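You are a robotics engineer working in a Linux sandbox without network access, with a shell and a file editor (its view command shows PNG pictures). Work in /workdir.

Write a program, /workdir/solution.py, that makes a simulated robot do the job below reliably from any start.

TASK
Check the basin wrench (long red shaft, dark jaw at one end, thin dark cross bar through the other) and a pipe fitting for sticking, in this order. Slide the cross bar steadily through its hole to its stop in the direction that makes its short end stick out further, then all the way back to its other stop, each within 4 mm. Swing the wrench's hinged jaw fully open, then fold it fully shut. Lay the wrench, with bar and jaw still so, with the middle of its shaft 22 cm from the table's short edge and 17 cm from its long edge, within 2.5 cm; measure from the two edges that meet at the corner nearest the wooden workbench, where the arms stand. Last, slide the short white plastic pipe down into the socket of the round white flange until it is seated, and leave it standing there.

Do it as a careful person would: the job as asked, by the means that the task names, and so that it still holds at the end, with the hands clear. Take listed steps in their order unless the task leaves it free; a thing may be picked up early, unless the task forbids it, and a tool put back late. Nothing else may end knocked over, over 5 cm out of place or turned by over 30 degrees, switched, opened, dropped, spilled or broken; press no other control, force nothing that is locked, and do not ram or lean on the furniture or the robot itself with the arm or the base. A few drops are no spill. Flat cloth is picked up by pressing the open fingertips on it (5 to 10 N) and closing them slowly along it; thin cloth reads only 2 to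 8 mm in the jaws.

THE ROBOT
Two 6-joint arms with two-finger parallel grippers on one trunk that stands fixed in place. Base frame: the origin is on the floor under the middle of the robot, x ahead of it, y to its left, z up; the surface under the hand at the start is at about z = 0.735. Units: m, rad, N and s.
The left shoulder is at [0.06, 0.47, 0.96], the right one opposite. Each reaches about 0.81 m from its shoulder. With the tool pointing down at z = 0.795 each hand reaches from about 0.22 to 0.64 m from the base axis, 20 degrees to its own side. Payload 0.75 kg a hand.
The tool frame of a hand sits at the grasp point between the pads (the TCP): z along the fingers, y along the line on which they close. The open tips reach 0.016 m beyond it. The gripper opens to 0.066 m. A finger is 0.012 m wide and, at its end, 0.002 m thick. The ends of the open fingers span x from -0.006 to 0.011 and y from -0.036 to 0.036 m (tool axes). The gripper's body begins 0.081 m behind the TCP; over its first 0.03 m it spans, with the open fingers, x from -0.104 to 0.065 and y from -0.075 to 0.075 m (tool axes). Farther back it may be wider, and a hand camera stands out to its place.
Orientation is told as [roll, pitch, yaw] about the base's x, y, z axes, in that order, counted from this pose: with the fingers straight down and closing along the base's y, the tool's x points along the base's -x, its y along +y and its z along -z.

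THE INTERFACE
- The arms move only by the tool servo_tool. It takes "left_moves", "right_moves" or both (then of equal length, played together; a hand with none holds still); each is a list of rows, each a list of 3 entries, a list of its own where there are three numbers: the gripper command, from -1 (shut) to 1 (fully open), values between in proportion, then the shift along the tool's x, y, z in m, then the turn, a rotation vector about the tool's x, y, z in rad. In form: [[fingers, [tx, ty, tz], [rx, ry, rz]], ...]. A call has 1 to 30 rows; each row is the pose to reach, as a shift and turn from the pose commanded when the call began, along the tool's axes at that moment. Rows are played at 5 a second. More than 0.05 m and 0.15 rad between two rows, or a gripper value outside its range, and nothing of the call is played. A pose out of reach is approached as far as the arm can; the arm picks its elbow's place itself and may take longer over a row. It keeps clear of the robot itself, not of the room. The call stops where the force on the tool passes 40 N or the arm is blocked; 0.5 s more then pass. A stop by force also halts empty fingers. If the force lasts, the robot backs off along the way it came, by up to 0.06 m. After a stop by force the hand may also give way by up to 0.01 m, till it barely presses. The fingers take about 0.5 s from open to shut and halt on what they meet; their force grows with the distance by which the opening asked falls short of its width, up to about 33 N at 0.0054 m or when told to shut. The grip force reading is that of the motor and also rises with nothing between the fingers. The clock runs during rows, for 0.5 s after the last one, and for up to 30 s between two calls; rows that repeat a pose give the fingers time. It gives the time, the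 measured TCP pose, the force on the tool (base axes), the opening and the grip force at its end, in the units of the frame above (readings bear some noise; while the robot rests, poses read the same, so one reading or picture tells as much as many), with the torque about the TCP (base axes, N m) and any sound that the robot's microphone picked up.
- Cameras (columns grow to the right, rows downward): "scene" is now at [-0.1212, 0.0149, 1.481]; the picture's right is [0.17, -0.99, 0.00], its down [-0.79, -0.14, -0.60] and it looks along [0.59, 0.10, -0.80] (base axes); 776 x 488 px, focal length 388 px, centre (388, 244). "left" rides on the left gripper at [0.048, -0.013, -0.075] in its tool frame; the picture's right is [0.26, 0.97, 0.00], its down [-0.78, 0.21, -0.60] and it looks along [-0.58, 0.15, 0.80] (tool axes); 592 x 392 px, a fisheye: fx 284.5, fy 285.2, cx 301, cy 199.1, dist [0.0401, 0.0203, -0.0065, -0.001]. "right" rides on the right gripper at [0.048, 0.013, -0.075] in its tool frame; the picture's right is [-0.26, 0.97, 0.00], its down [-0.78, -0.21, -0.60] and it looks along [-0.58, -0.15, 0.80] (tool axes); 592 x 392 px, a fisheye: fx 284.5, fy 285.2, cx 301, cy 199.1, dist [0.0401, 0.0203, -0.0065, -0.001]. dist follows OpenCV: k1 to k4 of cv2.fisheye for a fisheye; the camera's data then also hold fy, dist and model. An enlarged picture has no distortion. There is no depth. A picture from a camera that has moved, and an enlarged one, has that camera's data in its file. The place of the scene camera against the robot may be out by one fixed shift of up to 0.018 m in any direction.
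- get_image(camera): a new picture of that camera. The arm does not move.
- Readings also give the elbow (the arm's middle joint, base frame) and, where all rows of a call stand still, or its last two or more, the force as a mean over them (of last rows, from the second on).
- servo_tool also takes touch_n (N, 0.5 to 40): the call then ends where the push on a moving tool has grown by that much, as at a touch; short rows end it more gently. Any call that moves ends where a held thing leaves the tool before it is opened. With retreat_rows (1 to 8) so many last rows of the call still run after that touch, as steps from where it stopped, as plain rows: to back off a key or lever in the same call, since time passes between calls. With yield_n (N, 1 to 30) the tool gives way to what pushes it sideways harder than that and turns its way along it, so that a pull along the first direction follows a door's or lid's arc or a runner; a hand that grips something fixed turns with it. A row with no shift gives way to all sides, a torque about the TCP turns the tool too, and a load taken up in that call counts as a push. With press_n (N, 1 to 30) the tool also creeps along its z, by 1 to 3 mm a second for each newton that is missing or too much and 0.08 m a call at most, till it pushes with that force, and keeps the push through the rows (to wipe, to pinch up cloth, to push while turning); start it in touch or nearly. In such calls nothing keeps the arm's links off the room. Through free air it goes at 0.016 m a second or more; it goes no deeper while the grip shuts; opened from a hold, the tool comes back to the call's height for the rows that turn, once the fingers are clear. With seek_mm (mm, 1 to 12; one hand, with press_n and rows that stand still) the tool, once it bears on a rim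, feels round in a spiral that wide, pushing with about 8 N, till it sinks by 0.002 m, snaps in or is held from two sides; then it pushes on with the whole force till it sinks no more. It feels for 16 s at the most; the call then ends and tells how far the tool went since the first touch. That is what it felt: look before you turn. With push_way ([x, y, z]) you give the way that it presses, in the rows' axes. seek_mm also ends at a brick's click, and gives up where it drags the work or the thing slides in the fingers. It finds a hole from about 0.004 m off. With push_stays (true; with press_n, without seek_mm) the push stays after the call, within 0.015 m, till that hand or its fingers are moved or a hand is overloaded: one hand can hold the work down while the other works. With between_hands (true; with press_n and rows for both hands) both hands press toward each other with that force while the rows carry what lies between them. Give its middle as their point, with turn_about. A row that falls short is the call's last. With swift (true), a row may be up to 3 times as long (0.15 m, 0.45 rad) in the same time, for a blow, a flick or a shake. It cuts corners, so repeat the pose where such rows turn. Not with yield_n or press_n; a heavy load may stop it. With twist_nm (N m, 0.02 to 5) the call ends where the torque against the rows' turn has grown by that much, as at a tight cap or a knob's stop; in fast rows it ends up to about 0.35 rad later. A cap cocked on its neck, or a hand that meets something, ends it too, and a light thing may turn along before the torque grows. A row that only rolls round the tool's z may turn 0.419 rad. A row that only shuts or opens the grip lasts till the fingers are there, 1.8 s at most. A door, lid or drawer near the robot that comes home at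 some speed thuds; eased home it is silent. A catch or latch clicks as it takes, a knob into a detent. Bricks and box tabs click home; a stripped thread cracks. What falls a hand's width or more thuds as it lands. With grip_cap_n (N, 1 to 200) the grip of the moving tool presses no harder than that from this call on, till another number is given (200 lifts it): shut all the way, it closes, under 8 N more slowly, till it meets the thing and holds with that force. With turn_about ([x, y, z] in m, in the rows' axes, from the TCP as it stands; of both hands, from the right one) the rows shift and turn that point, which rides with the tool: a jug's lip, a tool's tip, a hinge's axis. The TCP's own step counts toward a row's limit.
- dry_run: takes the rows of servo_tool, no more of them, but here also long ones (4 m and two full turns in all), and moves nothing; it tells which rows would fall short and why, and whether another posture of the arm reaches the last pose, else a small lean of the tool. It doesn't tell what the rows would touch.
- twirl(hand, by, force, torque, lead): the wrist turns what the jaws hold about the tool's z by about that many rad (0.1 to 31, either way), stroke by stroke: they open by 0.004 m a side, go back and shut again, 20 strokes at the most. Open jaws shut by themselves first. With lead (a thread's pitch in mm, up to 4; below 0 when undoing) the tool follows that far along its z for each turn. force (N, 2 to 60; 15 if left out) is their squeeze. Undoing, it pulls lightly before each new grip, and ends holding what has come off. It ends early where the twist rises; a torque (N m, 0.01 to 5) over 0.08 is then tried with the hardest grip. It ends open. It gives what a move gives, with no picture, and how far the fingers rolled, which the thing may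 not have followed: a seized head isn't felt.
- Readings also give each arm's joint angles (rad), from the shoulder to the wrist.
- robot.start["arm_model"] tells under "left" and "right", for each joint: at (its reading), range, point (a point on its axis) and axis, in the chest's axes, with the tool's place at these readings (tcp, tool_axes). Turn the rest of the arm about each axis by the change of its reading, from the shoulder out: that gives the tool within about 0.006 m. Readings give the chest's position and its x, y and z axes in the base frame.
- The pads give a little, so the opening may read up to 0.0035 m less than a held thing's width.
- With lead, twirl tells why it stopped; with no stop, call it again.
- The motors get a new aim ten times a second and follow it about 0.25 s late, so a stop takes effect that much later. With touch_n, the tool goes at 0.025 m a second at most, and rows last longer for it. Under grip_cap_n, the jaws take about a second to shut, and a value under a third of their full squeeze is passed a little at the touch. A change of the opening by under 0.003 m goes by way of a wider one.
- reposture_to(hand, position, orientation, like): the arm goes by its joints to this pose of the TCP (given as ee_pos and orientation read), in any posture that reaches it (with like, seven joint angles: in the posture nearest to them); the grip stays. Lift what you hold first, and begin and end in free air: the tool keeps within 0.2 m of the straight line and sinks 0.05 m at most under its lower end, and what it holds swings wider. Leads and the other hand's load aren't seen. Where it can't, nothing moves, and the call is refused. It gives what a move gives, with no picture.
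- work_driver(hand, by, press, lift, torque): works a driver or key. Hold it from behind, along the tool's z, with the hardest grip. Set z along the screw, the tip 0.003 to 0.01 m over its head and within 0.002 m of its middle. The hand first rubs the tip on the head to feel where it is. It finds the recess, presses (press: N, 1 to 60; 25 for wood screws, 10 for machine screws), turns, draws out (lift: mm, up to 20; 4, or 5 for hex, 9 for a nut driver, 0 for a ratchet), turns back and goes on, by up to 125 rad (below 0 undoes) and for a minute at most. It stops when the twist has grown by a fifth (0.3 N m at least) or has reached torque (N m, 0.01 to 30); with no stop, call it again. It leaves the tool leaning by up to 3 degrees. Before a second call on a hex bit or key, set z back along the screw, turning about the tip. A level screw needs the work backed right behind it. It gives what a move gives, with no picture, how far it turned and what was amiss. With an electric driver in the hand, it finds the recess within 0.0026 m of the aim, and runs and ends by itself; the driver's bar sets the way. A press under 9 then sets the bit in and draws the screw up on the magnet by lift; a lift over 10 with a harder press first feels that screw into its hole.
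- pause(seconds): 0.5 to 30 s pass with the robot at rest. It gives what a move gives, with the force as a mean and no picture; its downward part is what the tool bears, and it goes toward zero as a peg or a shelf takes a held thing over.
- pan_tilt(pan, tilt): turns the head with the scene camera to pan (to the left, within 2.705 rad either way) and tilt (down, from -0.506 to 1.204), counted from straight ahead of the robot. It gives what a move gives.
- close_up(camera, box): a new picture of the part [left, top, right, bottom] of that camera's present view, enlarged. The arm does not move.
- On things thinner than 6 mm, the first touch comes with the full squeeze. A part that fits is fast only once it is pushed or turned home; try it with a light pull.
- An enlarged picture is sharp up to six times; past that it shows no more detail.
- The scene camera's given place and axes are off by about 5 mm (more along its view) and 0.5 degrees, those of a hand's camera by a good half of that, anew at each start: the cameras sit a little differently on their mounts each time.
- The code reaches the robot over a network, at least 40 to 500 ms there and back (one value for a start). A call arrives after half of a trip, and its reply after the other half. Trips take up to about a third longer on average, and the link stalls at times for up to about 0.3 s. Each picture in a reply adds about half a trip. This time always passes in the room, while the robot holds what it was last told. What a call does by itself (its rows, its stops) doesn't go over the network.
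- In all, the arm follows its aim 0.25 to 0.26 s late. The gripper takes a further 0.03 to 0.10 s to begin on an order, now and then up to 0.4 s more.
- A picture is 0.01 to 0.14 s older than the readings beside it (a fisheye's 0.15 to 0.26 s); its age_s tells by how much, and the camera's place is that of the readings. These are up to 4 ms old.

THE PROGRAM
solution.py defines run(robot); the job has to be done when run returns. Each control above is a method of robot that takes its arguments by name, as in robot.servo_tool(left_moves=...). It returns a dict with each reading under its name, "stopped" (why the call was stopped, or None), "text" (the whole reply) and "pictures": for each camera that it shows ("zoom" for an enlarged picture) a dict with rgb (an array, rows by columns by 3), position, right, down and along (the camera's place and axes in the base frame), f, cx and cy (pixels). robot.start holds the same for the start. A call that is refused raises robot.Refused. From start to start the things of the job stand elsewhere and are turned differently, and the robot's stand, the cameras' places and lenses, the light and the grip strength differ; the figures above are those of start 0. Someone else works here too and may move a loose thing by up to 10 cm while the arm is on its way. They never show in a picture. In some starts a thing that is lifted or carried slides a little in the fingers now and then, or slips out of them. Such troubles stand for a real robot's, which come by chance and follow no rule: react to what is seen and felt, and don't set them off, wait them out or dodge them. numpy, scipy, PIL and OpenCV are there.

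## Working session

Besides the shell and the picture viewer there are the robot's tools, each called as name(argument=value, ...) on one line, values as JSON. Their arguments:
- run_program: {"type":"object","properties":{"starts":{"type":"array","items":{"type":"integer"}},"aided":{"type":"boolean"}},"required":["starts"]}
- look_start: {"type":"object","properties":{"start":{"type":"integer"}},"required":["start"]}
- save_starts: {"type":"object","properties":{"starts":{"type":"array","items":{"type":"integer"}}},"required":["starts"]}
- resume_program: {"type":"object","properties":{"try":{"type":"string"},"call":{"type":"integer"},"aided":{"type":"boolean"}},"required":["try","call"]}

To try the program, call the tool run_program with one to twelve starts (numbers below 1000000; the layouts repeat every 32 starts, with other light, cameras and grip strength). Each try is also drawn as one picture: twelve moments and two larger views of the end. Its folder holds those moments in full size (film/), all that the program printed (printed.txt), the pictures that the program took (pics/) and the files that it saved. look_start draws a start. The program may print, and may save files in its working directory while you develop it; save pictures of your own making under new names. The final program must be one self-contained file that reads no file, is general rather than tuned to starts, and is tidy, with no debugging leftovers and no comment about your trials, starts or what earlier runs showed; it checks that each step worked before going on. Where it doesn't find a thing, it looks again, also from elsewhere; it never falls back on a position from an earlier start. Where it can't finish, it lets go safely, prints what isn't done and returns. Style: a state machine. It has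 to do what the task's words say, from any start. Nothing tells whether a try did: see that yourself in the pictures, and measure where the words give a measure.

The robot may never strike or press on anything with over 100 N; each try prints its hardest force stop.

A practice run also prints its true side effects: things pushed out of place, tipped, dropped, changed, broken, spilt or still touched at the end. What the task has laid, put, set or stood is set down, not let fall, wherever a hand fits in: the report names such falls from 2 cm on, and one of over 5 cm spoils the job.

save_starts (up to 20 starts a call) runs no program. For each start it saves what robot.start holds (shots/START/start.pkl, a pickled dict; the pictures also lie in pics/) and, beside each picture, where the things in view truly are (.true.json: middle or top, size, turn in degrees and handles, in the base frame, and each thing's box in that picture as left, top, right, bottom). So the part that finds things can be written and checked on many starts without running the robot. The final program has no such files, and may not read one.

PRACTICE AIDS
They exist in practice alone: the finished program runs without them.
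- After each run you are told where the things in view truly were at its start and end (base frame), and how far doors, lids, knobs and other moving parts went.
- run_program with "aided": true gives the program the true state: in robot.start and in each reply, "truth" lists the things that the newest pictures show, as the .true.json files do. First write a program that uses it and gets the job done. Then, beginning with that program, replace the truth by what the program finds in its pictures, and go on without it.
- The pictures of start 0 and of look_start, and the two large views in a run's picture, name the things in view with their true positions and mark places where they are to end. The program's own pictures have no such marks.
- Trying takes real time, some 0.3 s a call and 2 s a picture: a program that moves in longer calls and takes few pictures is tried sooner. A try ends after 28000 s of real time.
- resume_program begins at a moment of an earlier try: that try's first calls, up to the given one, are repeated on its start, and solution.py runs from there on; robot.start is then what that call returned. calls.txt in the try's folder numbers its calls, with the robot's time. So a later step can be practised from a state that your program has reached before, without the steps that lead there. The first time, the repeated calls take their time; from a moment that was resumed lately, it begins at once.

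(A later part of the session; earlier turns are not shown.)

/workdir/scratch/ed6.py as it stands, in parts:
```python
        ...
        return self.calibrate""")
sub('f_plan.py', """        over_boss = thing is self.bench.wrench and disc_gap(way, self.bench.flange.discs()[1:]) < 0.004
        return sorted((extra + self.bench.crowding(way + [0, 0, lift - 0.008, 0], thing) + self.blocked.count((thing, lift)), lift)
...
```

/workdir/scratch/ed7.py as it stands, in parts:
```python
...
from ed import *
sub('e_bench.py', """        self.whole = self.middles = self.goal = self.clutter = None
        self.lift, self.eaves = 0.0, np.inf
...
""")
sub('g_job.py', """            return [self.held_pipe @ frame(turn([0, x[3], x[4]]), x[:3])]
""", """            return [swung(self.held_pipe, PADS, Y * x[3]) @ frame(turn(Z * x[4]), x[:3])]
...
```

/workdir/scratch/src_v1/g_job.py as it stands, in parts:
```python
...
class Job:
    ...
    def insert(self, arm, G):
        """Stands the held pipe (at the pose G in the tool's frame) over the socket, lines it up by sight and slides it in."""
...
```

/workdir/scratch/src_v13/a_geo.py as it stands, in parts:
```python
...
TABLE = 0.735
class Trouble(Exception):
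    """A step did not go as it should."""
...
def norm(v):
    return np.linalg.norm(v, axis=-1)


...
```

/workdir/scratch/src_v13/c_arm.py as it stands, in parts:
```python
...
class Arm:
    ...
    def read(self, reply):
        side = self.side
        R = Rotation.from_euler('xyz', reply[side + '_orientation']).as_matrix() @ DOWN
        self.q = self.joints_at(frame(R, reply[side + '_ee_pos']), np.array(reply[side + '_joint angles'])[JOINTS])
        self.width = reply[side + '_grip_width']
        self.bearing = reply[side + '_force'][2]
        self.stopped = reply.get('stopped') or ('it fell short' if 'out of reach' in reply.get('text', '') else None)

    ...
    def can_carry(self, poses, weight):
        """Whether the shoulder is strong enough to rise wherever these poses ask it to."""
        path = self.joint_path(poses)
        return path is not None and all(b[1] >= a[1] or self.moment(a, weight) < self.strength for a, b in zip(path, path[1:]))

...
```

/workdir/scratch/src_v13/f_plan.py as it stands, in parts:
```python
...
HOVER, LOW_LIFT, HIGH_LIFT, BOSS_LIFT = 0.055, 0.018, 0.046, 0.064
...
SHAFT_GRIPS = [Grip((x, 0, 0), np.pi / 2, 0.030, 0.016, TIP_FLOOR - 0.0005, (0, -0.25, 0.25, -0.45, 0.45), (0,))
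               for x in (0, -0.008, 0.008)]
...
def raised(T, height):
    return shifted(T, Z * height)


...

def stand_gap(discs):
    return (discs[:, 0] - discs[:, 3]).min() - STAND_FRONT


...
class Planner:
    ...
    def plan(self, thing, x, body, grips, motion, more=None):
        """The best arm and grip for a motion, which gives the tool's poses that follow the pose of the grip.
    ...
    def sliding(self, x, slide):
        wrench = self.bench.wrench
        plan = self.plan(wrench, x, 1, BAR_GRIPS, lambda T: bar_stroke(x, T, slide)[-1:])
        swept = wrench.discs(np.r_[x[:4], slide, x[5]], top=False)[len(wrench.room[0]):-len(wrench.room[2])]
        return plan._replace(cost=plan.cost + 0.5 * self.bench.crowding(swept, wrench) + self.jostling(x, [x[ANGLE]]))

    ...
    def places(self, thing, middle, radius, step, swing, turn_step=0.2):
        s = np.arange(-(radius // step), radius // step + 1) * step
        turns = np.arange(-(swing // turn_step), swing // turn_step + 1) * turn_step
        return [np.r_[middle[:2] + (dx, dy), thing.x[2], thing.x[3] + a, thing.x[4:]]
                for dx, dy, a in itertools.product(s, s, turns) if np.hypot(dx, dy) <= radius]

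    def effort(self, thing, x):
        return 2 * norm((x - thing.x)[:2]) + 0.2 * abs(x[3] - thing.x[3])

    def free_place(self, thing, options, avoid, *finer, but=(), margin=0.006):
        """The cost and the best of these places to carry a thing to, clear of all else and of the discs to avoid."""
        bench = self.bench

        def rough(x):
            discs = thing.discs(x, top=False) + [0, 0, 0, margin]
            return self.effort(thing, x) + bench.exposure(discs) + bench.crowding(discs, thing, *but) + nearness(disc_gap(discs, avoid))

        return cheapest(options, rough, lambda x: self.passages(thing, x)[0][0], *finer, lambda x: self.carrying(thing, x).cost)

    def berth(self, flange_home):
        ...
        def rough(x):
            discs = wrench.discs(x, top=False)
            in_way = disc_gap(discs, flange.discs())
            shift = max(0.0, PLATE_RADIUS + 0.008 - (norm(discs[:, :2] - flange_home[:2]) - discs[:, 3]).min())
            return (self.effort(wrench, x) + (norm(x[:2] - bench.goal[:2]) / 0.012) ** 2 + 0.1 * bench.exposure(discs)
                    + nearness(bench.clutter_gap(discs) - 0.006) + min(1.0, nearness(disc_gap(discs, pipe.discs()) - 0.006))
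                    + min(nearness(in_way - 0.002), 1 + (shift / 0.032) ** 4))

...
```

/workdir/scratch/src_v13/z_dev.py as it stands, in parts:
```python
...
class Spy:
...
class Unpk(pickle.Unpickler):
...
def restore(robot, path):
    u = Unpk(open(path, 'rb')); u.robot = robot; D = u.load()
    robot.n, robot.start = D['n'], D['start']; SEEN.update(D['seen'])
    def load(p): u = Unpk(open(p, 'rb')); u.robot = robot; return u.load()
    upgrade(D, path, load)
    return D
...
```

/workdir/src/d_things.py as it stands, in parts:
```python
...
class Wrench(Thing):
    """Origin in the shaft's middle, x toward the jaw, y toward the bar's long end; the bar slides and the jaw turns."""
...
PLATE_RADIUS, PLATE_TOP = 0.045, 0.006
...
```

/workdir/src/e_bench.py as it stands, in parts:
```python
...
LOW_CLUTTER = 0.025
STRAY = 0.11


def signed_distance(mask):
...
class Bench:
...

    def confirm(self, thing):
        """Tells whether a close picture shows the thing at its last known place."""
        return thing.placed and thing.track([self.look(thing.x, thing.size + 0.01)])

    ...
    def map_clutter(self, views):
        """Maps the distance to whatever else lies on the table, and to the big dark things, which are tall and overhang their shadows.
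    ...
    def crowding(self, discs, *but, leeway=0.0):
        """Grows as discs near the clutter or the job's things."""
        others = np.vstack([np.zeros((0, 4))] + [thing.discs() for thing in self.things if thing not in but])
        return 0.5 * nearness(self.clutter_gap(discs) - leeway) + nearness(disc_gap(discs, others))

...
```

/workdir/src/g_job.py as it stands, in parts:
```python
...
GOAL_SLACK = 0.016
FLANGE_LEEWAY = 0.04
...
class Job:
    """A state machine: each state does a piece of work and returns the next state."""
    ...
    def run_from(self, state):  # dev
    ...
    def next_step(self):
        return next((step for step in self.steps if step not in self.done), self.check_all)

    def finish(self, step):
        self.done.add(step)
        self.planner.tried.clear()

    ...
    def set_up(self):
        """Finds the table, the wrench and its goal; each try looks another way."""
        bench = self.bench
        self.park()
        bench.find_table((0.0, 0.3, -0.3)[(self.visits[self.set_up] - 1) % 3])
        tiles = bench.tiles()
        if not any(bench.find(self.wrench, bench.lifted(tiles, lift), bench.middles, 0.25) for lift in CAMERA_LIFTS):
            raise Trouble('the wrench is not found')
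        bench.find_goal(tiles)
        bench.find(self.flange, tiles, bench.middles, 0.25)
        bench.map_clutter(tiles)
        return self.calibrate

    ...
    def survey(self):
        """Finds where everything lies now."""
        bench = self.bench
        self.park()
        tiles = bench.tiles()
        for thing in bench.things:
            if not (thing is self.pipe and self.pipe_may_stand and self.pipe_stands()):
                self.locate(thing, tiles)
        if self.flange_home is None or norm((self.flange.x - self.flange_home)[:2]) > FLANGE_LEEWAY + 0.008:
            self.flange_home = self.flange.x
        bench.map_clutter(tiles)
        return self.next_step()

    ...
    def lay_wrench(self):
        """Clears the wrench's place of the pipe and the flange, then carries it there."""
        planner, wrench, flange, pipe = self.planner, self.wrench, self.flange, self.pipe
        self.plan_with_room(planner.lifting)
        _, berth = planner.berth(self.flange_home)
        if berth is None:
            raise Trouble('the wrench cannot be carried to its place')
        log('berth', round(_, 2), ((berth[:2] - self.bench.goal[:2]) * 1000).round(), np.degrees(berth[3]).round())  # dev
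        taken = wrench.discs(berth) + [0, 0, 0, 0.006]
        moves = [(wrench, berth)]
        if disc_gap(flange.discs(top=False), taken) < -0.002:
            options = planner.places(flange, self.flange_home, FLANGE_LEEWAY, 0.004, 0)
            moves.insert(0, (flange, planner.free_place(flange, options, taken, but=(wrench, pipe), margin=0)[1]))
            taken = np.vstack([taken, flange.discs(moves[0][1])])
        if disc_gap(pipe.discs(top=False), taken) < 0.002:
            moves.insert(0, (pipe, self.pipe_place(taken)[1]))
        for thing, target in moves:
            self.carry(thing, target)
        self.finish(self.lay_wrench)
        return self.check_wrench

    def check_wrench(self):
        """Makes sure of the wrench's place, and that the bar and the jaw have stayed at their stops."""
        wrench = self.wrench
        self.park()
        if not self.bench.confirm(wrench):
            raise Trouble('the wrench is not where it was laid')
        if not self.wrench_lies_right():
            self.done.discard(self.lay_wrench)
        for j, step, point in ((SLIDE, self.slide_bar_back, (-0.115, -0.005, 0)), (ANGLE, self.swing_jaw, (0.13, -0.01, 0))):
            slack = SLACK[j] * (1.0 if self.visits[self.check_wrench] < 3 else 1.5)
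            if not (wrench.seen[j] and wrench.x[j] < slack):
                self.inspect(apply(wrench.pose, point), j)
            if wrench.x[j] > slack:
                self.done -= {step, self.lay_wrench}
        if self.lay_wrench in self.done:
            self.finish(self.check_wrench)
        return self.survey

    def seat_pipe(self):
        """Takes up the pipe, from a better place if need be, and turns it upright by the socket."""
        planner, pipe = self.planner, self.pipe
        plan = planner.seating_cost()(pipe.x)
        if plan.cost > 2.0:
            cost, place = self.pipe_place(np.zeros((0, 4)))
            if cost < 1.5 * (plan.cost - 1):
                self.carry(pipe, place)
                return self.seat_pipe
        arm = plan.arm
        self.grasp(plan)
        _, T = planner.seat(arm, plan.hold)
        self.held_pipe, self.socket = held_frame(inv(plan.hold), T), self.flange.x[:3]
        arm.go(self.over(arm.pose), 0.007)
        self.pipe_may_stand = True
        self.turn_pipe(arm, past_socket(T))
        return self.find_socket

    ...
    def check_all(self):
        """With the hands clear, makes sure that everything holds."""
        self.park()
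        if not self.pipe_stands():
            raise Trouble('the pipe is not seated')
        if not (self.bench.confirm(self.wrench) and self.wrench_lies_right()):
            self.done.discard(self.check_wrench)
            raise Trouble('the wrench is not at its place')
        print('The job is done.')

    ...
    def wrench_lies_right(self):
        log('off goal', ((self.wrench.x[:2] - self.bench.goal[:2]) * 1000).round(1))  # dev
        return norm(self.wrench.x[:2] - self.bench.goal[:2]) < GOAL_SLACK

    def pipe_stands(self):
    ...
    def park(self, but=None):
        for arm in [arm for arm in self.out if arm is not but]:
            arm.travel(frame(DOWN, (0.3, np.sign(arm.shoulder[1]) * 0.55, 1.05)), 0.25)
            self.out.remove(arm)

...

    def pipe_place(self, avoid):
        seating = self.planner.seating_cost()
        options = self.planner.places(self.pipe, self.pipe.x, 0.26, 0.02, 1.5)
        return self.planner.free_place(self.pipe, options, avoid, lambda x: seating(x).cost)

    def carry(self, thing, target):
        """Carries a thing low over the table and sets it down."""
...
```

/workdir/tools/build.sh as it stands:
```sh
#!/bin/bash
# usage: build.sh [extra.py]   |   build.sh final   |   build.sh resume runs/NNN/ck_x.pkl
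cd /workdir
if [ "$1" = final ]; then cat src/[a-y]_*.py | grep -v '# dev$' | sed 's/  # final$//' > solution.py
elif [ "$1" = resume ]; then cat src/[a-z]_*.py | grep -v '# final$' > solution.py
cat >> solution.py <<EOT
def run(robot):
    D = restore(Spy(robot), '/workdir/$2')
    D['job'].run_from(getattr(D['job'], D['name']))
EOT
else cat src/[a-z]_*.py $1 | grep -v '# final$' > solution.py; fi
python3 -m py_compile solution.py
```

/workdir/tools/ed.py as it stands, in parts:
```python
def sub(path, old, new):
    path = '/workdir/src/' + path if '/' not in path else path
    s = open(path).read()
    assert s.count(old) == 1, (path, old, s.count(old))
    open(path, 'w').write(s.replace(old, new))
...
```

```bash
cd /workdir && python3 - <<'E'
import sys,re; sys.path.insert(0,'tools')
from ed import *
sub('g_job.py', '''        """Finds where everything lies now."""''', '''        """Finds where everything lies now, and whether a laid wrench still lies right."""''')
sub('g_job.py', '''        if self.flange_home is None or norm((self.flange.x - self.flange_home)[:2]) > FLANGE_LEEWAY + 0.008:
            self.flange_home = self.flange.x
        bench.map_clutter(tiles)
''', '''        if self.flange_home is None or self.flange_shift() > FLANGE_LEEWAY + STRAY:
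            self.flange_home = self.flange.x
        bench.map_clutter(tiles)
        if not self.wrench_lies_right():
            self.done -= {self.lay_wrench, self.check_wrench}
''')
sub('g_job.py', '''taken, but=(wrench, pipe), margin=0)''', '''taken, but=[pipe], margin=0)''')
sub('g_job.py', '''            options = planner.places(flange, self.flange_home, FLANGE_LEEWAY, 0.004, 0)
            moves.insert(0, (flange, planner.free_place(flange, options, taken, but=[pipe], margin=0)[1]))
''', '''            moves.insert(0, (flange, self.flange_place(taken, pipe)[1]))
''')
sub('g_job.py', '''        self.finish(self.lay_wrench)
        return self.check_wrench
''', '''        self.finish(self.lay_wrench)
        return self.survey
''')
sub('g_job.py', '''        """Makes sure of the wrench's place, and that the bar and the jaw have stayed at their stops."""
        wrench = self.wrench
        self.park()
        if not self.bench.confirm(wrench):
            raise Trouble('the wrench is not where it was laid')
        if not self.wrench_lies_right():
            self.done.discard(self.lay_wrench)
''', '''        """Makes sure that the bar and the jaw have stayed at their stops."""
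        wrench = self.wrench
''')
sub('g_job.py', '''            self.finish(self.check_wrench)
        return self.survey
''', '''            self.finish(self.check_wrench)
        return self.next_step()
''')
sub('g_job.py', '''        """Takes up the pipe, from a better place if need be, and turns it upright by the socket."""
        planner, pipe = self.planner, self.pipe
''', '''        """Takes up the pipe, from a better place if need be, and turns it upright by the socket.
        A flange that has left its place is first put back, where that is easy."""
        planner, pipe = self.planner, self.pipe
        if self.flange_shift() > FLANGE_LEEWAY + 0.006:
            cost, place = self.flange_place(NO_DISCS)
            if cost < 2.0:
                self.carry(self.flange, place)
''')
sub('g_job.py', '''        if not (self.bench.confirm(self.wrench) and self.wrench_lies_right()):
            self.done.discard(self.check_wrench)
''', '''        if not (self.bench.confirm(self.wrench) and self.wrench_lies_right()):
''')
sub('g_job.py', '''        return norm(self.wrench.x[:2] - self.bench.goal[:2]) < GOAL_SLACK
''', '''        return norm(self.wrench.x[:2] - self.bench.goal[:2]) < GOAL_SLACK and not self.bench.on_flange(self.wrench.x)

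    def flange_shift(self):
        return norm((self.flange.x - self.flange_home)[:2])
''')
sub('g_job.py', '''    def pipe_place(self, avoid):''', '''    def flange_place(self, avoid, *but):
        options = self.planner.places(self.flange, self.flange_home, FLANGE_LEEWAY, 0.004, 0)
        return self.planner.free_place(self.flange, options, avoid, but=but, margin=0, home=self.flange_home)

    def pipe_place(self, avoid):''')
sub('f_plan.py', '''*finer, but=(), margin=0.006):
        """The cost and the best of these places to carry a thing to, clear of all else and of the discs to avoid."""''', '''*finer, but=(), margin=0.006, home=None):
        """The cost and the best of these places to carry a thing to: near its home, or else its present place,
        and clear of all else and of the discs to avoid."""''')
sub('f_plan.py', '''    def effort(self, thing, x):
        return 2 * norm((x - thing.x)[:2]) + 0.2 * abs(x[3] - thing.x[3])

''', '')
sub('f_plan.py', '''def stand_gap(discs):''', '''def effort(start, x):
    return 2 * norm((x - start)[:2]) + 0.2 * abs(x[3] - start[3])


def stand_gap(discs):''')
sub('f_plan.py', '''        bench = self.bench

        def rough(x):
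            discs = thing.discs(x, top=False) + [0, 0, 0, margin]
            return self.effort(thing, x) +''', '''        bench, home = self.bench, thing.x if home is None else home

        def rough(x):
            discs = thing.discs(x, top=False) + [0, 0, 0, margin]
            return effort(home, x) +''')
sub('f_plan.py', '''self.effort(wrench, x)''', '''effort(wrench.x, x)''')
sub('f_plan.py', '''        wrench = self.bench.wrench
        return self.plan(wrench, x, 0, SHAFT_GRIPS[:1], lambda T: [T], lambda arm, T: 2.5 * (not arm.can_carry([T, raised(T, LOW_LIFT)], wrench.weight)))
''', '''        def hindrance(arm, T):
            return 2.5 * (self.bench.on_flange(x) or not arm.can_carry([T, raised(T, LOW_LIFT)], Wrench.weight))

        return self.plan(self.bench.wrench, x, 0, SHAFT_GRIPS[:1], lambda T: [T], hindrance)
''')
sub('e_bench.py', '''    def confirm(self, thing):''', '''    def on_flange(self, x):
        """Whether the wrench would rest on the flange's plate at this place."""
        return norm(self.wrench.discs(x)[:, :2] - self.flange.x[:2]).min() < PLATE_RADIUS

    def confirm(self, thing):''')
sub('e_bench.py', '''STRAY = 0.11
''', '''STRAY = 0.11
NO_DISCS = np.zeros((0, 4))
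''')
for f in ('g_job.py','e_bench.py'):
    s=open('src/'+f).read().replace('np.zeros((0, 4))','NO_DISCS').replace('NO_DISCS = NO_DISCS','NO_DISCS = np.zeros((0, 4))'); open('src/'+f,'w').write(s)
E
cat >> src/z_dev.py <<'E'
    if not hasattr(b, 'told'): b.told = []
E
cat > scratch/e41.py <<'E'
def run(robot):
    D = restore(Spy(robot), '/workdir/runs/077_start461/ck_060_survey.pkl')
    job = D['job']
    job.done |= {job.slide_bar_out, job.slide_bar_back, job.swing_jaw}
    job.visits[job.survey] = 1
    job.flange_home = job.flange.x = job.flange.x + [0.064, 0.051, 0, 0]
    job.run_from(job.lay_wrench)
E
tools/build.sh scratch/e41.py
```

```text
(no output)
```

resume_program(try="077_start461", call=169, aided=true)

```text
start 461: the program ran to its end; ended at 560 s after 114 calls; force stops 0; side effects: none; picture: runs/081_start461/film.png
truly, at the start (base frame, m): wrench cross bar middle [0.231, 0.023, 0.744], slid to 0.008 (shut 0.0, open 0.03); wrench jaw middle [0.45, 0.19, 0.746], turned to 0.2 degrees (shut 0.0, open 60.0); basin wrench middle [0.342, 0.094, 0.745], turned 46.0 degrees; white pipe stub middle [0.438, -0.064, 0.746], turned -138.0 degrees; socket flange middle [0.438, 0.071, 0.751], turned 30.0 degrees; bagged supply tube middle [0.344, 0.286, 0.745], turned 43.0 degrees; brad box middle [0.569, 0.353, 0.746], turned 108.0 degrees; large roller wheel middle [0.501, 0.14, 0.747], turned to 0.7 degrees (shut 0.0, open 360.0); solder spool middle [0.645, 0.325, 0.756], turned 5.0 degrees; torpedo level middle [0.647, 0.234, 0.747], turned 136.0 degrees; spline roller middle [0.59, 0.135, 0.747], turned -3.0 degrees; rubber eraser block middle [0.517, -0.142, 0.747], turned 35.0 degrees; large screwdriver middle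 [0.604, 0.193, 0.748], turned 153.0 degrees; square key middle [0.544, -0.14, 0.742], turned -56.0 degrees; bagged drain plug middle [0.73, 0.245, 0.775], turned -45.0 degrees; rubber stopper middle [0.539, -0.167, 0.746], turned 45.0 degrees
truly, at the end (base frame, m): wrench cross bar middle [0.277, -0.015, 0.744], slid to 0.0011 (shut 0.0, open 0.03); wrench jaw middle [0.463, 0.19, 0.746], turned to -0.0 degrees (shut 0.0, open 60.0); basin wrench middle [0.377, 0.074, 0.745], turned 58.0 degrees; white pipe stub middle [0.449, 0.067, 0.796], turned 99.0 degrees; socket flange middle [0.449, 0.067, 0.751], turned 31.0 degrees; bagged supply tube middle [0.344, 0.286, 0.745], turned 43.0 degrees
truly, parts that move: wrench cross bar slides from 0 (shut) to 30 (open) mm: 8 at the start, 0.4 to 8 on the way, 1.1 at the end; wrench jaw turns from 0 (shut) to 60 (open) degrees: 0.2 at the start, 0 to 0.2 on the way, -0 at the end; large roller wheel turns from 0 (shut) to 360 (open) degrees: 0.7 at the start, 0.7 to 0.7 on the way, 0.7 at the end; left tool box latch turns from 0 (shut) to 100 (open) degrees: 84 at the start, 84 to 84 on the way, 84 at the end; small roller wheel turns from 0 (shut) to 360 (open) degrees: 0.4 at the start, 0.4 to 0.4 on the way, 0.4 at the end
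Trouble: something near the basin wrench has been moved
The job is done.
```

```bash
cd /workdir && cat > scratch/e40.py <<'E'
def run(robot):
    robot = Spy(robot)
    robot.pause(seconds=0.5)
    start = dict(robot.last); start['arm_model'] = pickle.load(open('/workdir/scratch/arm_model.pkl', 'rb'))
    start['pictures'] = {c: robot.get_image(camera=c)['pictures'][c] for c in ('scene', 'left', 'right')}
    robot.start = start
    job = Job(robot)
    job.done |= {job.slide_bar_out, job.slide_bar_back, job.swing_jaw, job.lay_wrench}
    job.flange_home = np.array([0.44, 0.074, TABLE, 0])
    job.run()
E
tools/build.sh scratch/e40.py
```

```text
(no output)
```

resume_program(try="073_start461", call=119, aided=true)

```text
start 461: the program ran to its end; ended at 592 s after 178 calls; force stops 0; side effects: none; picture: runs/082_start461/film.png
truly, at the start (base frame, m): wrench cross bar middle [0.231, 0.023, 0.744], slid to 0.008 (shut 0.0, open 0.03); wrench jaw middle [0.45, 0.19, 0.746], turned to 0.2 degrees (shut 0.0, open 60.0); basin wrench middle [0.342, 0.094, 0.745], turned 46.0 degrees; white pipe stub middle [0.438, -0.064, 0.746], turned -138.0 degrees; socket flange middle [0.438, 0.071, 0.751], turned 30.0 degrees; bagged supply tube middle [0.344, 0.286, 0.745], turned 43.0 degrees; brad box middle [0.569, 0.353, 0.746], turned 108.0 degrees; large roller wheel middle [0.501, 0.14, 0.747], turned to 0.7 degrees (shut 0.0, open 360.0); solder spool middle [0.645, 0.325, 0.756], turned 5.0 degrees; torpedo level middle [0.647, 0.234, 0.747], turned 136.0 degrees; spline roller middle [0.59, 0.135, 0.747], turned -3.0 degrees; rubber eraser block middle [0.517, -0.142, 0.747], turned 35.0 degrees; large screwdriver middle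 [0.604, 0.193, 0.748], turned 153.0 degrees; square key middle [0.544, -0.14, 0.742], turned -56.0 degrees; bagged drain plug middle [0.73, 0.245, 0.775], turned -45.0 degrees; rubber stopper middle [0.539, -0.167, 0.746], turned 45.0 degrees
truly, at the end (base frame, m): wrench cross bar middle [0.267, 0.001, 0.744], slid to 0.0007 (shut 0.0, open 0.03); wrench jaw middle [0.471, 0.188, 0.746], turned to 0.1 degrees (shut 0.0, open 60.0); basin wrench middle [0.374, 0.081, 0.745], turned 53.0 degrees; white pipe stub middle [0.457, 0.05, 0.796], turned 104.0 degrees; socket flange middle [0.457, 0.05, 0.751], turned 39.0 degrees; bagged supply tube middle [0.344, 0.286, 0.745], turned 43.0 degrees; left tool box latch middle [0.701, -0.408, 0.924], turned to 84.0 degrees (shut 0.0, open 100.0)
truly, parts that move: wrench cross bar slides from 0 (shut) to 30 (open) mm: 8 at the start, 0.4 to 8 on the way, 0.7 at the end; wrench jaw turns from 0 (shut) to 60 (open) degrees: 0.2 at the start, 0 to 0.2 on the way, 0.1 at the end; large roller wheel turns from 0 (shut) to 360 (open) degrees: 0.7 at the start, 0.7 to 0.7 on the way, 0.7 at the end; left tool box latch turns from 0 (shut) to 100 (open) degrees: 84 at the start, 84 to 84 on the way, 84 at the end; small roller wheel turns from 0 (shut) to 360 (open) degrees: 0.4 at the start, 0.4 to 0.4 on the way, 0.4 at the end
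The job is done.
```

```bash
cd /workdir && grep -v "down\|track\|parts\|depth" runs/082_start461/out.txt | cut -c1-200
```

```text
== set_up W 379,72,750 y93 t2 | 0.0004 | 0.0 | P 438,-64,746 y-138 t0 | F 407,11,751 y37 t0
   find basin wrench [(0.42, 0.73, [0.377, 0.073]), (0.31, 0.7, [0.376, 0.077]), (0.12, 0.39, [0.641, 0.248]), (0.11, 0.49, [0.658, 0.228]), (0.11, 0.44, [0.675, 0.213])]
table [ 0.7482 -0.1036  0.735  -0.7831] 0.71 lift 0.0098 goal [0.3801 0.0794 0.735 ]
   find flange [(0.22, 0.6, [0.445, 0.384]), (0.19, 0.51, [0.413, 0.378]), (0.18, 0.49, [0.425, 0.387]), (0.15, 0.41, [0.386, 0.378]), (0.13, 0.4, [0.503, 0.135])]
== calibrate W 379,72,750 y93 t2 | 0.0004 | 0.0 | P 438,-64,746 y-138 t0 | F 407,11,751 y37 t0
calibrated left 8 738 True [-0.   -0.    0.    2.47  0.16 -2.48] [1.  1.2 0.2] [ 0.09  0.19 -0.01] 0.19
lined up left basin wrench [ 8.  11.3 -1.5 20.2]
calibrated right 8 1230 True [-0.    0.03 -0.06 -0.43 -2.26 -0.25] [-2.9 -1.6  2.9] [-0.07 -0.28  0.02] 0.19
lined up right basin wrench [-7.2  7.2  0.9 -2.4]
== survey W 379,72,750 y93 t2 | 0.0004 | 0.0 | P 438,-64,746 y-138 t0 | F 407,11,751 y37 t0
   find flange [(0.21, 0.6, [0.445, 0.384]), (0.21, 0.54, [0.436, 0.396]), (0.19, 0.5, [0.413, 0.378]), (0.15, 0.43, [0.388, 0.38]), (0.15, 0.37, [0.57, -0.337])]
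   find flange [(0.14, 0.51, [0.232, -0.008]), (0.12, 0.39, [0.232, 0.179]), (0.1, 0.36, [0.328, 0.006]), (0.08, 0.28, [0.272, -0.008])]
   find flange [(0.15, 0.56, [0.35, 0.308]), (0.14, 0.52, [0.219, 0.202]), (0.13, 0.45, [0.229, 0.194]), (0.09, 0.38, [0.208, 0.176])]
   find flange [(0.32, 0.8, [0.407, 0.019]), (0.15, 0.4, [0.385, 0.213]), (0.11, 0.26, [0.237, 0.132]), (0.08, 0.2, [0.274, 0.162])]
   find white pipe [(0.54, 0.87, [0.438, -0.06]), (0.49, 0.9, [0.438, -0.06]), (0.33, 0.9, [0.438, -0.06]), (0.33, 0.72, [0.437, -0.059]), (0.25, 0.81, [0.438, -0.06])]
off goal [ 2.8 -3.1]
== lay_wrench W 379,72,750 y93 t2 | 0.0004 | 0.0 | P 438,-64,746 y-138 t0 | F 407,11,751 y37 t0
room 2.5 0.92 [ 0.38291639  0.17629625  0.744       1.03981347 -0.00406035 -0.02695921]
plan basin wrench 0 0.0 left [ 52.  47.  77.   0.  56. 145.]
   held 0.0168 [ 0.5  0.3  1.2 -0.3  3.3  1.7] W 379,72,750 y93 t2 | 0.0006 | 0.1 | P 438,-64,746 y-138 t0 | F 408,11,751 y37 t0
   lifted 0.064 [-0.2 -0.   1.1 -0.6  2.   0.3] W 379,72,769 y93 t2 | 0.0006 | 0.1 | P 438,-64,746 y-138 t0 | F 408,11,751 y37 t0
   carried [ 0.2  3.4 -1.3 -1.1 -1.8  7.5] 0.0168 W 384,177,812 y60 t2 | 0.0006 | 0.1 | P 438,-64,746 y-138 t0 | F 408,11,751 y37 t0
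   set [-1.1  0.5 -2.9  3.1  1.4 -2.4] W 382,174,746 y59 t0 | 0.0006 | 0.2 | P 438,-64,746 y-138 t0 | F 408,11,751 y37 t0
berth 0.56 [-4.  4.] 53.0
plan basin wrench 0 0.04 left [ 43.  36.  99.   0.  45. 101.]
   held 0.0167 [ 0.1  0.2  0.8  0.9 -0.  -2.9] W 383,174,745 y59 t0 | 0.0007 | 0.2 | P 438,-64,746 y-138 t0 | F 408,11,751 y37 t0
   lifted 0.018 [-0.3  0.4  0.3  2.7 -0.5 -0.2] W 382,174,764 y59 t0 | 0.0007 | 0.2 | P 438,-64,746 y-138 t0 | F 408,11,751 y37 t0
   carried [-1.8 -1.5  0.5 -2.2  2.3 -1.3] 0.0167 W 373,78,764 y53 t0 | 0.0007 | 0.2 | P 438,-64,746 y-138 t0 | F 408,11,751 y37 t0
   set [-0.8  1.9 -0.4  2.8  0.8 -1.9] W 374,81,745 y53 t0 | 0.0007 | 0.1 | P 438,-64,746 y-138 t0 | F 408,11,751 y37 t0
== survey W 374,81,745 y53 t0 | 0.0007 | 0.1 | P 438,-64,746 y-138 t0 | F 408,11,751 y37 t0
off goal [-4.4  5.5]
== check_wrench W 374,81,745 y53 t0 | 0.0007 | 0.1 | P 438,-64,746 y-138 t0 | F 408,11,751 y37 t0
== seat_pipe W 374,81,745 y53 t0 | 0.0007 | 0.1 | P 438,-64,746 y-138 t0 | F 408,11,751 y37 t0
plan flange 0 0.24 left [ 53.  49.  73.   3.  41. -10.]
   held 0.0315 [ 0.8 -2.   2.  -9.   1.3 -1.5] W 374,81,745 y53 t0 | 0.0007 | 0.1 | P 438,-64,746 y-138 t0 | F 407,10,751 y37 t0
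   lifted 0.018 [ 0.4 -1.3  0.3 -4.3  2.9 -4.5] W 374,81,745 y53 t0 | 0.0007 | 0.1 | P 438,-64,746 y-138 t0 | F 407,11,770 y37 t0
   carried [-1.9  1.6 -0.6 -0.2  1.6 -1.7] 0.0315 W 374,81,745 y53 t0 | 0.0007 | 0.1 | P 438,-64,746 y-138 t0 | F 452,52,768 y37 t0
   set [ 1.7 -0.5  0.3 -1.2 -1.8  6.8] W 374,81,745 y53 t0 | 0.0007 | 0.1 | P 438,-64,746 y-138 t0 | F 456,50,751 y38 t0
plan white pipe 0 1.55 right [ 51.  40.  99. -49.  16.  51.]
   held 0.0203 [ 3.1  0.9  0.7  2.4 -1.2 -3.1] W 374,81,745 y53 t0 | 0.0007 | 0.1 | P 439,-65,746 y-138 t0 | F 456,50,751 y38 t0
== find_socket W 374,81,745 y53 t0 | 0.0007 | 0.1 | P 477,60,839 y98 t90 | F 456,50,751 y38 t0
   pipe [-2.2  0.2 -1.1  6.5  9. ] 0.96
   socket [-0.8 -0.3 -1.6] [0.88, 0.82]
   off [22.7 12.  25.6]  P 477,62,847 y176 t90 | F 456,50,751 y38 t0
== enter_socket W 374,81,745 y53 t0 | 0.0007 | 0.1 | P 477,62,847 y176 t90 | F 456,50,751 y38 t0
   weave [-0.5 -2.  -3. ]  P 467,55,816 y30 t75 | F 456,48,751 y39 t0
== push_home W 374,81,745 y53 t0 | 0.0007 | 0.1 | P 467,55,816 y30 t75 | F 456,48,751 y39 t0
   in [-0.9  0.7  0.3  0.  -1.   5. ] W 374,81,745 y53 t0 | 0.0007 | 0.1 | P 454,48,807 y77 t90 | F 454,48,751 y39 t0
   in [ 1.6  1.3  1.7  7.9 -7.7  1.9] W 374,81,745 y53 t0 | 0.0007 | 0.1 | P 456,49,796 y125 t90 | F 456,49,751 y39 t0
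   socket [0.7 0.3 0.8] [1.0, 0.96]
== check_all W 374,81,745 y53 t0 | 0.0007 | 0.1 | P 457,50,796 y104 t90 | F 457,50,751 y39 t0
   stands [457.1  53.5  -1.9   5.   13.4] [0.77, 0.86, 0.96]
off goal [-4.5  5.4]
The job is done.
```

```bash
cd /workdir && cat > scratch/e41.py <<'E'
def run(robot):
    D = restore(Spy(robot), '/workdir/runs/077_start461/ck_060_survey.pkl')
    job = D['job']
    job.done |= {job.slide_bar_out, job.slide_bar_back, job.swing_jaw}
    job.visits[job.survey] = 1
    job.flange_home = job.flange.x = job.flange.x + [0.064, 0.051, 0, 0]
    real = Job.strays
    def once(self, plan):
        Job.strays = real
        return []
    Job.strays = once
    job.run_from(job.lay_wrench)
E
tools/build.sh scratch/e41.py
```

```text
(no output)
```

resume_program(try="077_start461", call=169, aided=true)

```text
start 461: the program ran to its end; ended at 594 s after 125 calls; force stops 0; side effects: none; picture: runs/083_start461/film.png
truly, at the start (base frame, m): wrench cross bar middle [0.231, 0.023, 0.744], slid to 0.008 (shut 0.0, open 0.03); wrench jaw middle [0.45, 0.19, 0.746], turned to 0.2 degrees (shut 0.0, open 60.0); basin wrench middle [0.342, 0.094, 0.745], turned 46.0 degrees; white pipe stub middle [0.438, -0.064, 0.746], turned -138.0 degrees; socket flange middle [0.438, 0.071, 0.751], turned 30.0 degrees; bagged supply tube middle [0.344, 0.286, 0.745], turned 43.0 degrees; brad box middle [0.569, 0.353, 0.746], turned 108.0 degrees; large roller wheel middle [0.501, 0.14, 0.747], turned to 0.7 degrees (shut 0.0, open 360.0); solder spool middle [0.645, 0.325, 0.756], turned 5.0 degrees; torpedo level middle [0.647, 0.234, 0.747], turned 136.0 degrees; spline roller middle [0.59, 0.135, 0.747], turned -3.0 degrees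; rubber eraser block middle [0.517, -0.142, 0.747], turned 35.0 degrees; large screwdriver middle [0.604, 0.193, 0.748], turned 153.0 degrees; square key middle [0.544, -0.14, 0.742], turned -56.0 degrees; bagged drain plug middle [0.73, 0.245, 0.775], turned -45.0 degrees; rubber stopper middle [0.539, -0.167, 0.746], turned 45.0 degrees
truly, at the end (base frame, m): wrench cross bar middle [0.274, -0.011, 0.744], slid to 0.0021 (shut 0.0, open 0.03); wrench jaw middle [0.459, 0.195, 0.746], turned to 0.0 degrees (shut 0.0, open 60.0); basin wrench middle [0.372, 0.079, 0.745], turned 58.0 degrees; white pipe stub middle [0.453, 0.072, 0.796], turned 102.0 degrees; socket flange middle [0.453, 0.072, 0.751], turned 37.0 degrees; bagged supply tube middle [0.344, 0.286, 0.745], turned 43.0 degrees
truly, parts that move: wrench cross bar slides from 0 (shut) to 30 (open) mm: 8 at the start, 0.4 to 8 on the way, 2.1 at the end; wrench jaw turns from 0 (shut) to 60 (open) degrees: 0.2 at the start, 0 to 0.2 on the way, 0 at the end; large roller wheel turns from 0 (shut) to 360 (open) degrees: 0.7 at the start, 0.7 to 0.7 on the way, 0.7 at the end; left tool box latch turns from 0 (shut) to 100 (open) degrees: 84 at the start, 84 to 84 on the way, 84 at the end; small roller wheel turns from 0 (shut) to 360 (open) degrees: 0.4 at the start, 0.4 to 0.4 on the way, 0.4 at the end
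Trouble: something has come to lie in the place for the basin wrench
The job is done.
```

```bash
cd /workdir && grep -v "down\|parts\|depth" runs/083_start461/out.txt | cut -c1-200 | head -36
```

```text
== lay_wrench W 346,97,745 y47 t0 | 0.0004 | 0.0 | P 438,-64,746 y-138 t0 | F 374,20,751 y32 t0
berth 0.68 [-4.  0.] 93.0
plan basin wrench 0 1.27 left [52. 41. 90.  0. 49. 98.]
   track basin wrench [(0.4, 0.69, [0.0, 2.0, 0.0, -2.0])]
   held 0.0167 [ 0.6  0.4 -0.3 -3.2 -0.4 -0.1] W 346,96,745 y47 t0 | 0.0006 | -0.0 | P 438,-64,746 y-138 t0 | F 374,20,751 y32 t0
   lifted 0.018 [ 1.1 -0.7  0.3 -8.9 -7.1  0.7] W 347,96,763 y47 t1 | 0.0006 | -0.0 | P 438,-64,746 y-138 t0 | F 374,20,751 y32 t0
   carried [-0.5 -0.6 -0.1  4.   3.3 -1. ] 0.0167 W 375,73,763 y93 t1 | 0.0006 | -0.0 | P 438,-64,746 y-138 t0 | F 403,15,751 y37 t0
   track flange [(0.08, 0.37, [17.0, -24.0, 0.0, 0.0])]
   track flange [(0.04, 0.19, [-22.0, 3.0, 0.0, 0.0])]
   find flange [(0.38, 0.92, [0.407, 0.017]), (0.33, 0.77, [0.407, 0.018]), (0.16, 0.38, [0.46, 0.046]), (0.12, 0.31, [0.506, 0.162]), (0.12, 0.34, [0.443, -0.03])]
   track white pipe [(0.4, 0.9, [1.0, 0.0, 0.0, 2.0])]
Trouble: something has come to lie in the place for the basin wrench
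== recover W 378,73,811 y93 t0 | 0.0006 | -0.0 | P 438,-64,746 y-138 t0 | F 404,15,751 y37 t0
== survey W 345,95,745 y47 t0 | 0.0021 | 0.0 | P 438,-64,746 y-138 t0 | F 404,15,751 y37 t0
   track basin wrench [(0.35, 0.73, [-1.0, -3.0, 0.0, -1.0])]
   track flange [(0.02, 0.19, [-26.0, -28.0, 0.0, 0.0])]
   find flange [(0.67, 0.97, [0.408, 0.018]), (0.62, 0.95, [0.408, 0.017]), (0.2, 0.51, [0.441, 0.396]), (0.18, 0.44, [0.391, 0.022]), (0.17, 0.33, [0.376, 0.024])]
   track flange [(0.48, 0.89, [-1.0, -0.0, 0.0, 0.0])]
   track white pipe [(0.56, 0.86, [0.0, 0.0, 0.0, -0.0])]
off goal [-33.7  19. ]
== lay_wrench W 345,95,745 y47 t0 | 0.0021 | 0.0 | P 438,-64,746 y-138 t0 | F 404,15,751 y37 t0
berth 0.97 [-4.  8.] 58.0
plan basin wrench 0 0.0 left [ 54.  42.  89.  -0.  50. -80.]
   track basin wrench [(0.33, 0.58, [4.0, 4.0, 0.0, 2.0])]
   track basin wrench [(0.25, 0.56, [-4.0, -4.0, 0.0, 2.0])]
   held 0.0167 [-0.2  0.7 -1.3 -1.6 -0.4  0.2] W 345,95,745 y47 t0 | 0.0021 | 0.0 | P 438,-64,746 y-138 t0 | F 404,15,751 y37 t0
   track flange [(0.28, 0.8, [0.0, 0.0, 0.0, 0.0])]
   track white pipe [(0.47, 0.89, [1.0, 0.0, 0.0, 3.0])]
   lifted 0.018 [ 2.3 -2.9  0.6 -9.  -5.5  1.6] W 347,92,764 y47 t1 | 0.0021 | 0.0 | P 438,-64,746 y-138 t0 | F 404,15,751 y37 t0
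   carried [-2.2 -1.1 -2.6 -0.8  2.2  0.9] 0.0167 W 370,77,761 y58 t0 | 0.0021 | 0.0 | P 438,-64,746 y-138 t0 | F 404,15,751 y37 t0
   track flange [(0.17, 0.59, [-6.0, 2.0, 0.0, 0.0])]
   track white pipe [(0.44, 0.89, [1.0, 0.0, 0.0, 4.0])]
   set [ 0.7  0.8  0.   2.2  4.5 -0.1] W 372,79,745 y58 t0 | 0.0021 | 0.0 | P 438,-64,746 y-138 t0 | F 404,15,751 y37 t0
   track basin wrench [(0.38, 0.67, [2.0, 2.0, 0.0, 0.0])]
== survey W 372,79,745 y58 t0 | 0.0021 | 0.0 | P 438,-64,746 y-138 t0 | F 404,15,751 y37 t0
   track basin wrench [(0.3, 0.79, [-4.0, -7.0, 0.0, -0.0])]
```

```bash
cd /workdir && tools/build.sh final && python3 tools/unused.py; cp solution.py scratch/final_v14.py; rm -rf scratch/src_v14; cp -r src scratch/src_v14; tools/build.sh; df -h /workdir | tail -1; cat tools/brief.sh
```

```text
unused {}
undefined ['trouble']
local unused merit {'view'}
local unused adopt {'views'}
local unused merit {'view'}
local unused on_table {'yaws'}
190     L = np.log(cv2.GaussianBlur(rgb.astype(np.float32), (0, 0), 1.0) + 6)
475         """How far the hand keeps from the robot's stand and the arm's own foot."""
610             pixels = np.sign(pixels) * softness * np.sqrt(np.log1p((pixels / softness) ** 2))
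654     keep = np.flatnonzero(ok)[::max(1, int(ok.sum()) // 80)]
655     return a[keep], b[keep]
722         L = np.log(rgb + 6.0) - np.log(white + 6.0)
893         L = np.log(rgb + 6.0) - np.log(white + 6.0)
1000         L = np.log(rgb + 6.0) - np.log(white + 6.0)
1140             L = (np.log(rgb + 6.0) - np.log(view.white + 6.0)).astype(np.float32)
1173         """How far discs (x, y, the height of their bottom, radius) keep from the clutter."""
1185         """How far points must keep over the table to pass the tall things; it falls off steeply beside them."""
1550             marks = [(thing, thing.x) for thing in (self.wrench, self.flange) if bench.confirm(thing)]
1557             self.line_up(arm, views, [thing for thing, x in marks if bench.confirm(thing) and norm((thing.x - x)[:2]) < 0.003])
1772         """Tells, and keeps in mind, whether the scene camera shows the pipe seated."""
longest line 144
/dev/vda        252G   24G   58G  29% /
#!/bin/bash
for d in "$@"; do for r in /workdir/runs/$d*; do echo -n "$(basename $r): "; grep -E "^(==|Trouble|plan|room|berth|Not|The job|Traceback|.*Error)" $r/out.txt | awk '/^==/{sub("slide_bar_","",$2); printf "%s ",$2;next} /^plan/{for(i=2;i<=NF;i++) if($i=="left"||$i=="right"){printf "(%s %s%s) ",substr($2,1,1),$(i-1),substr($i,1,1)};next} /^(berth|room)/{printf "[%s %s] ",$1,$2;next} {printf "<%s> ",substr($0,1,110)}' | sed 's/set_up calibrate survey//'; echo; done; done
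```

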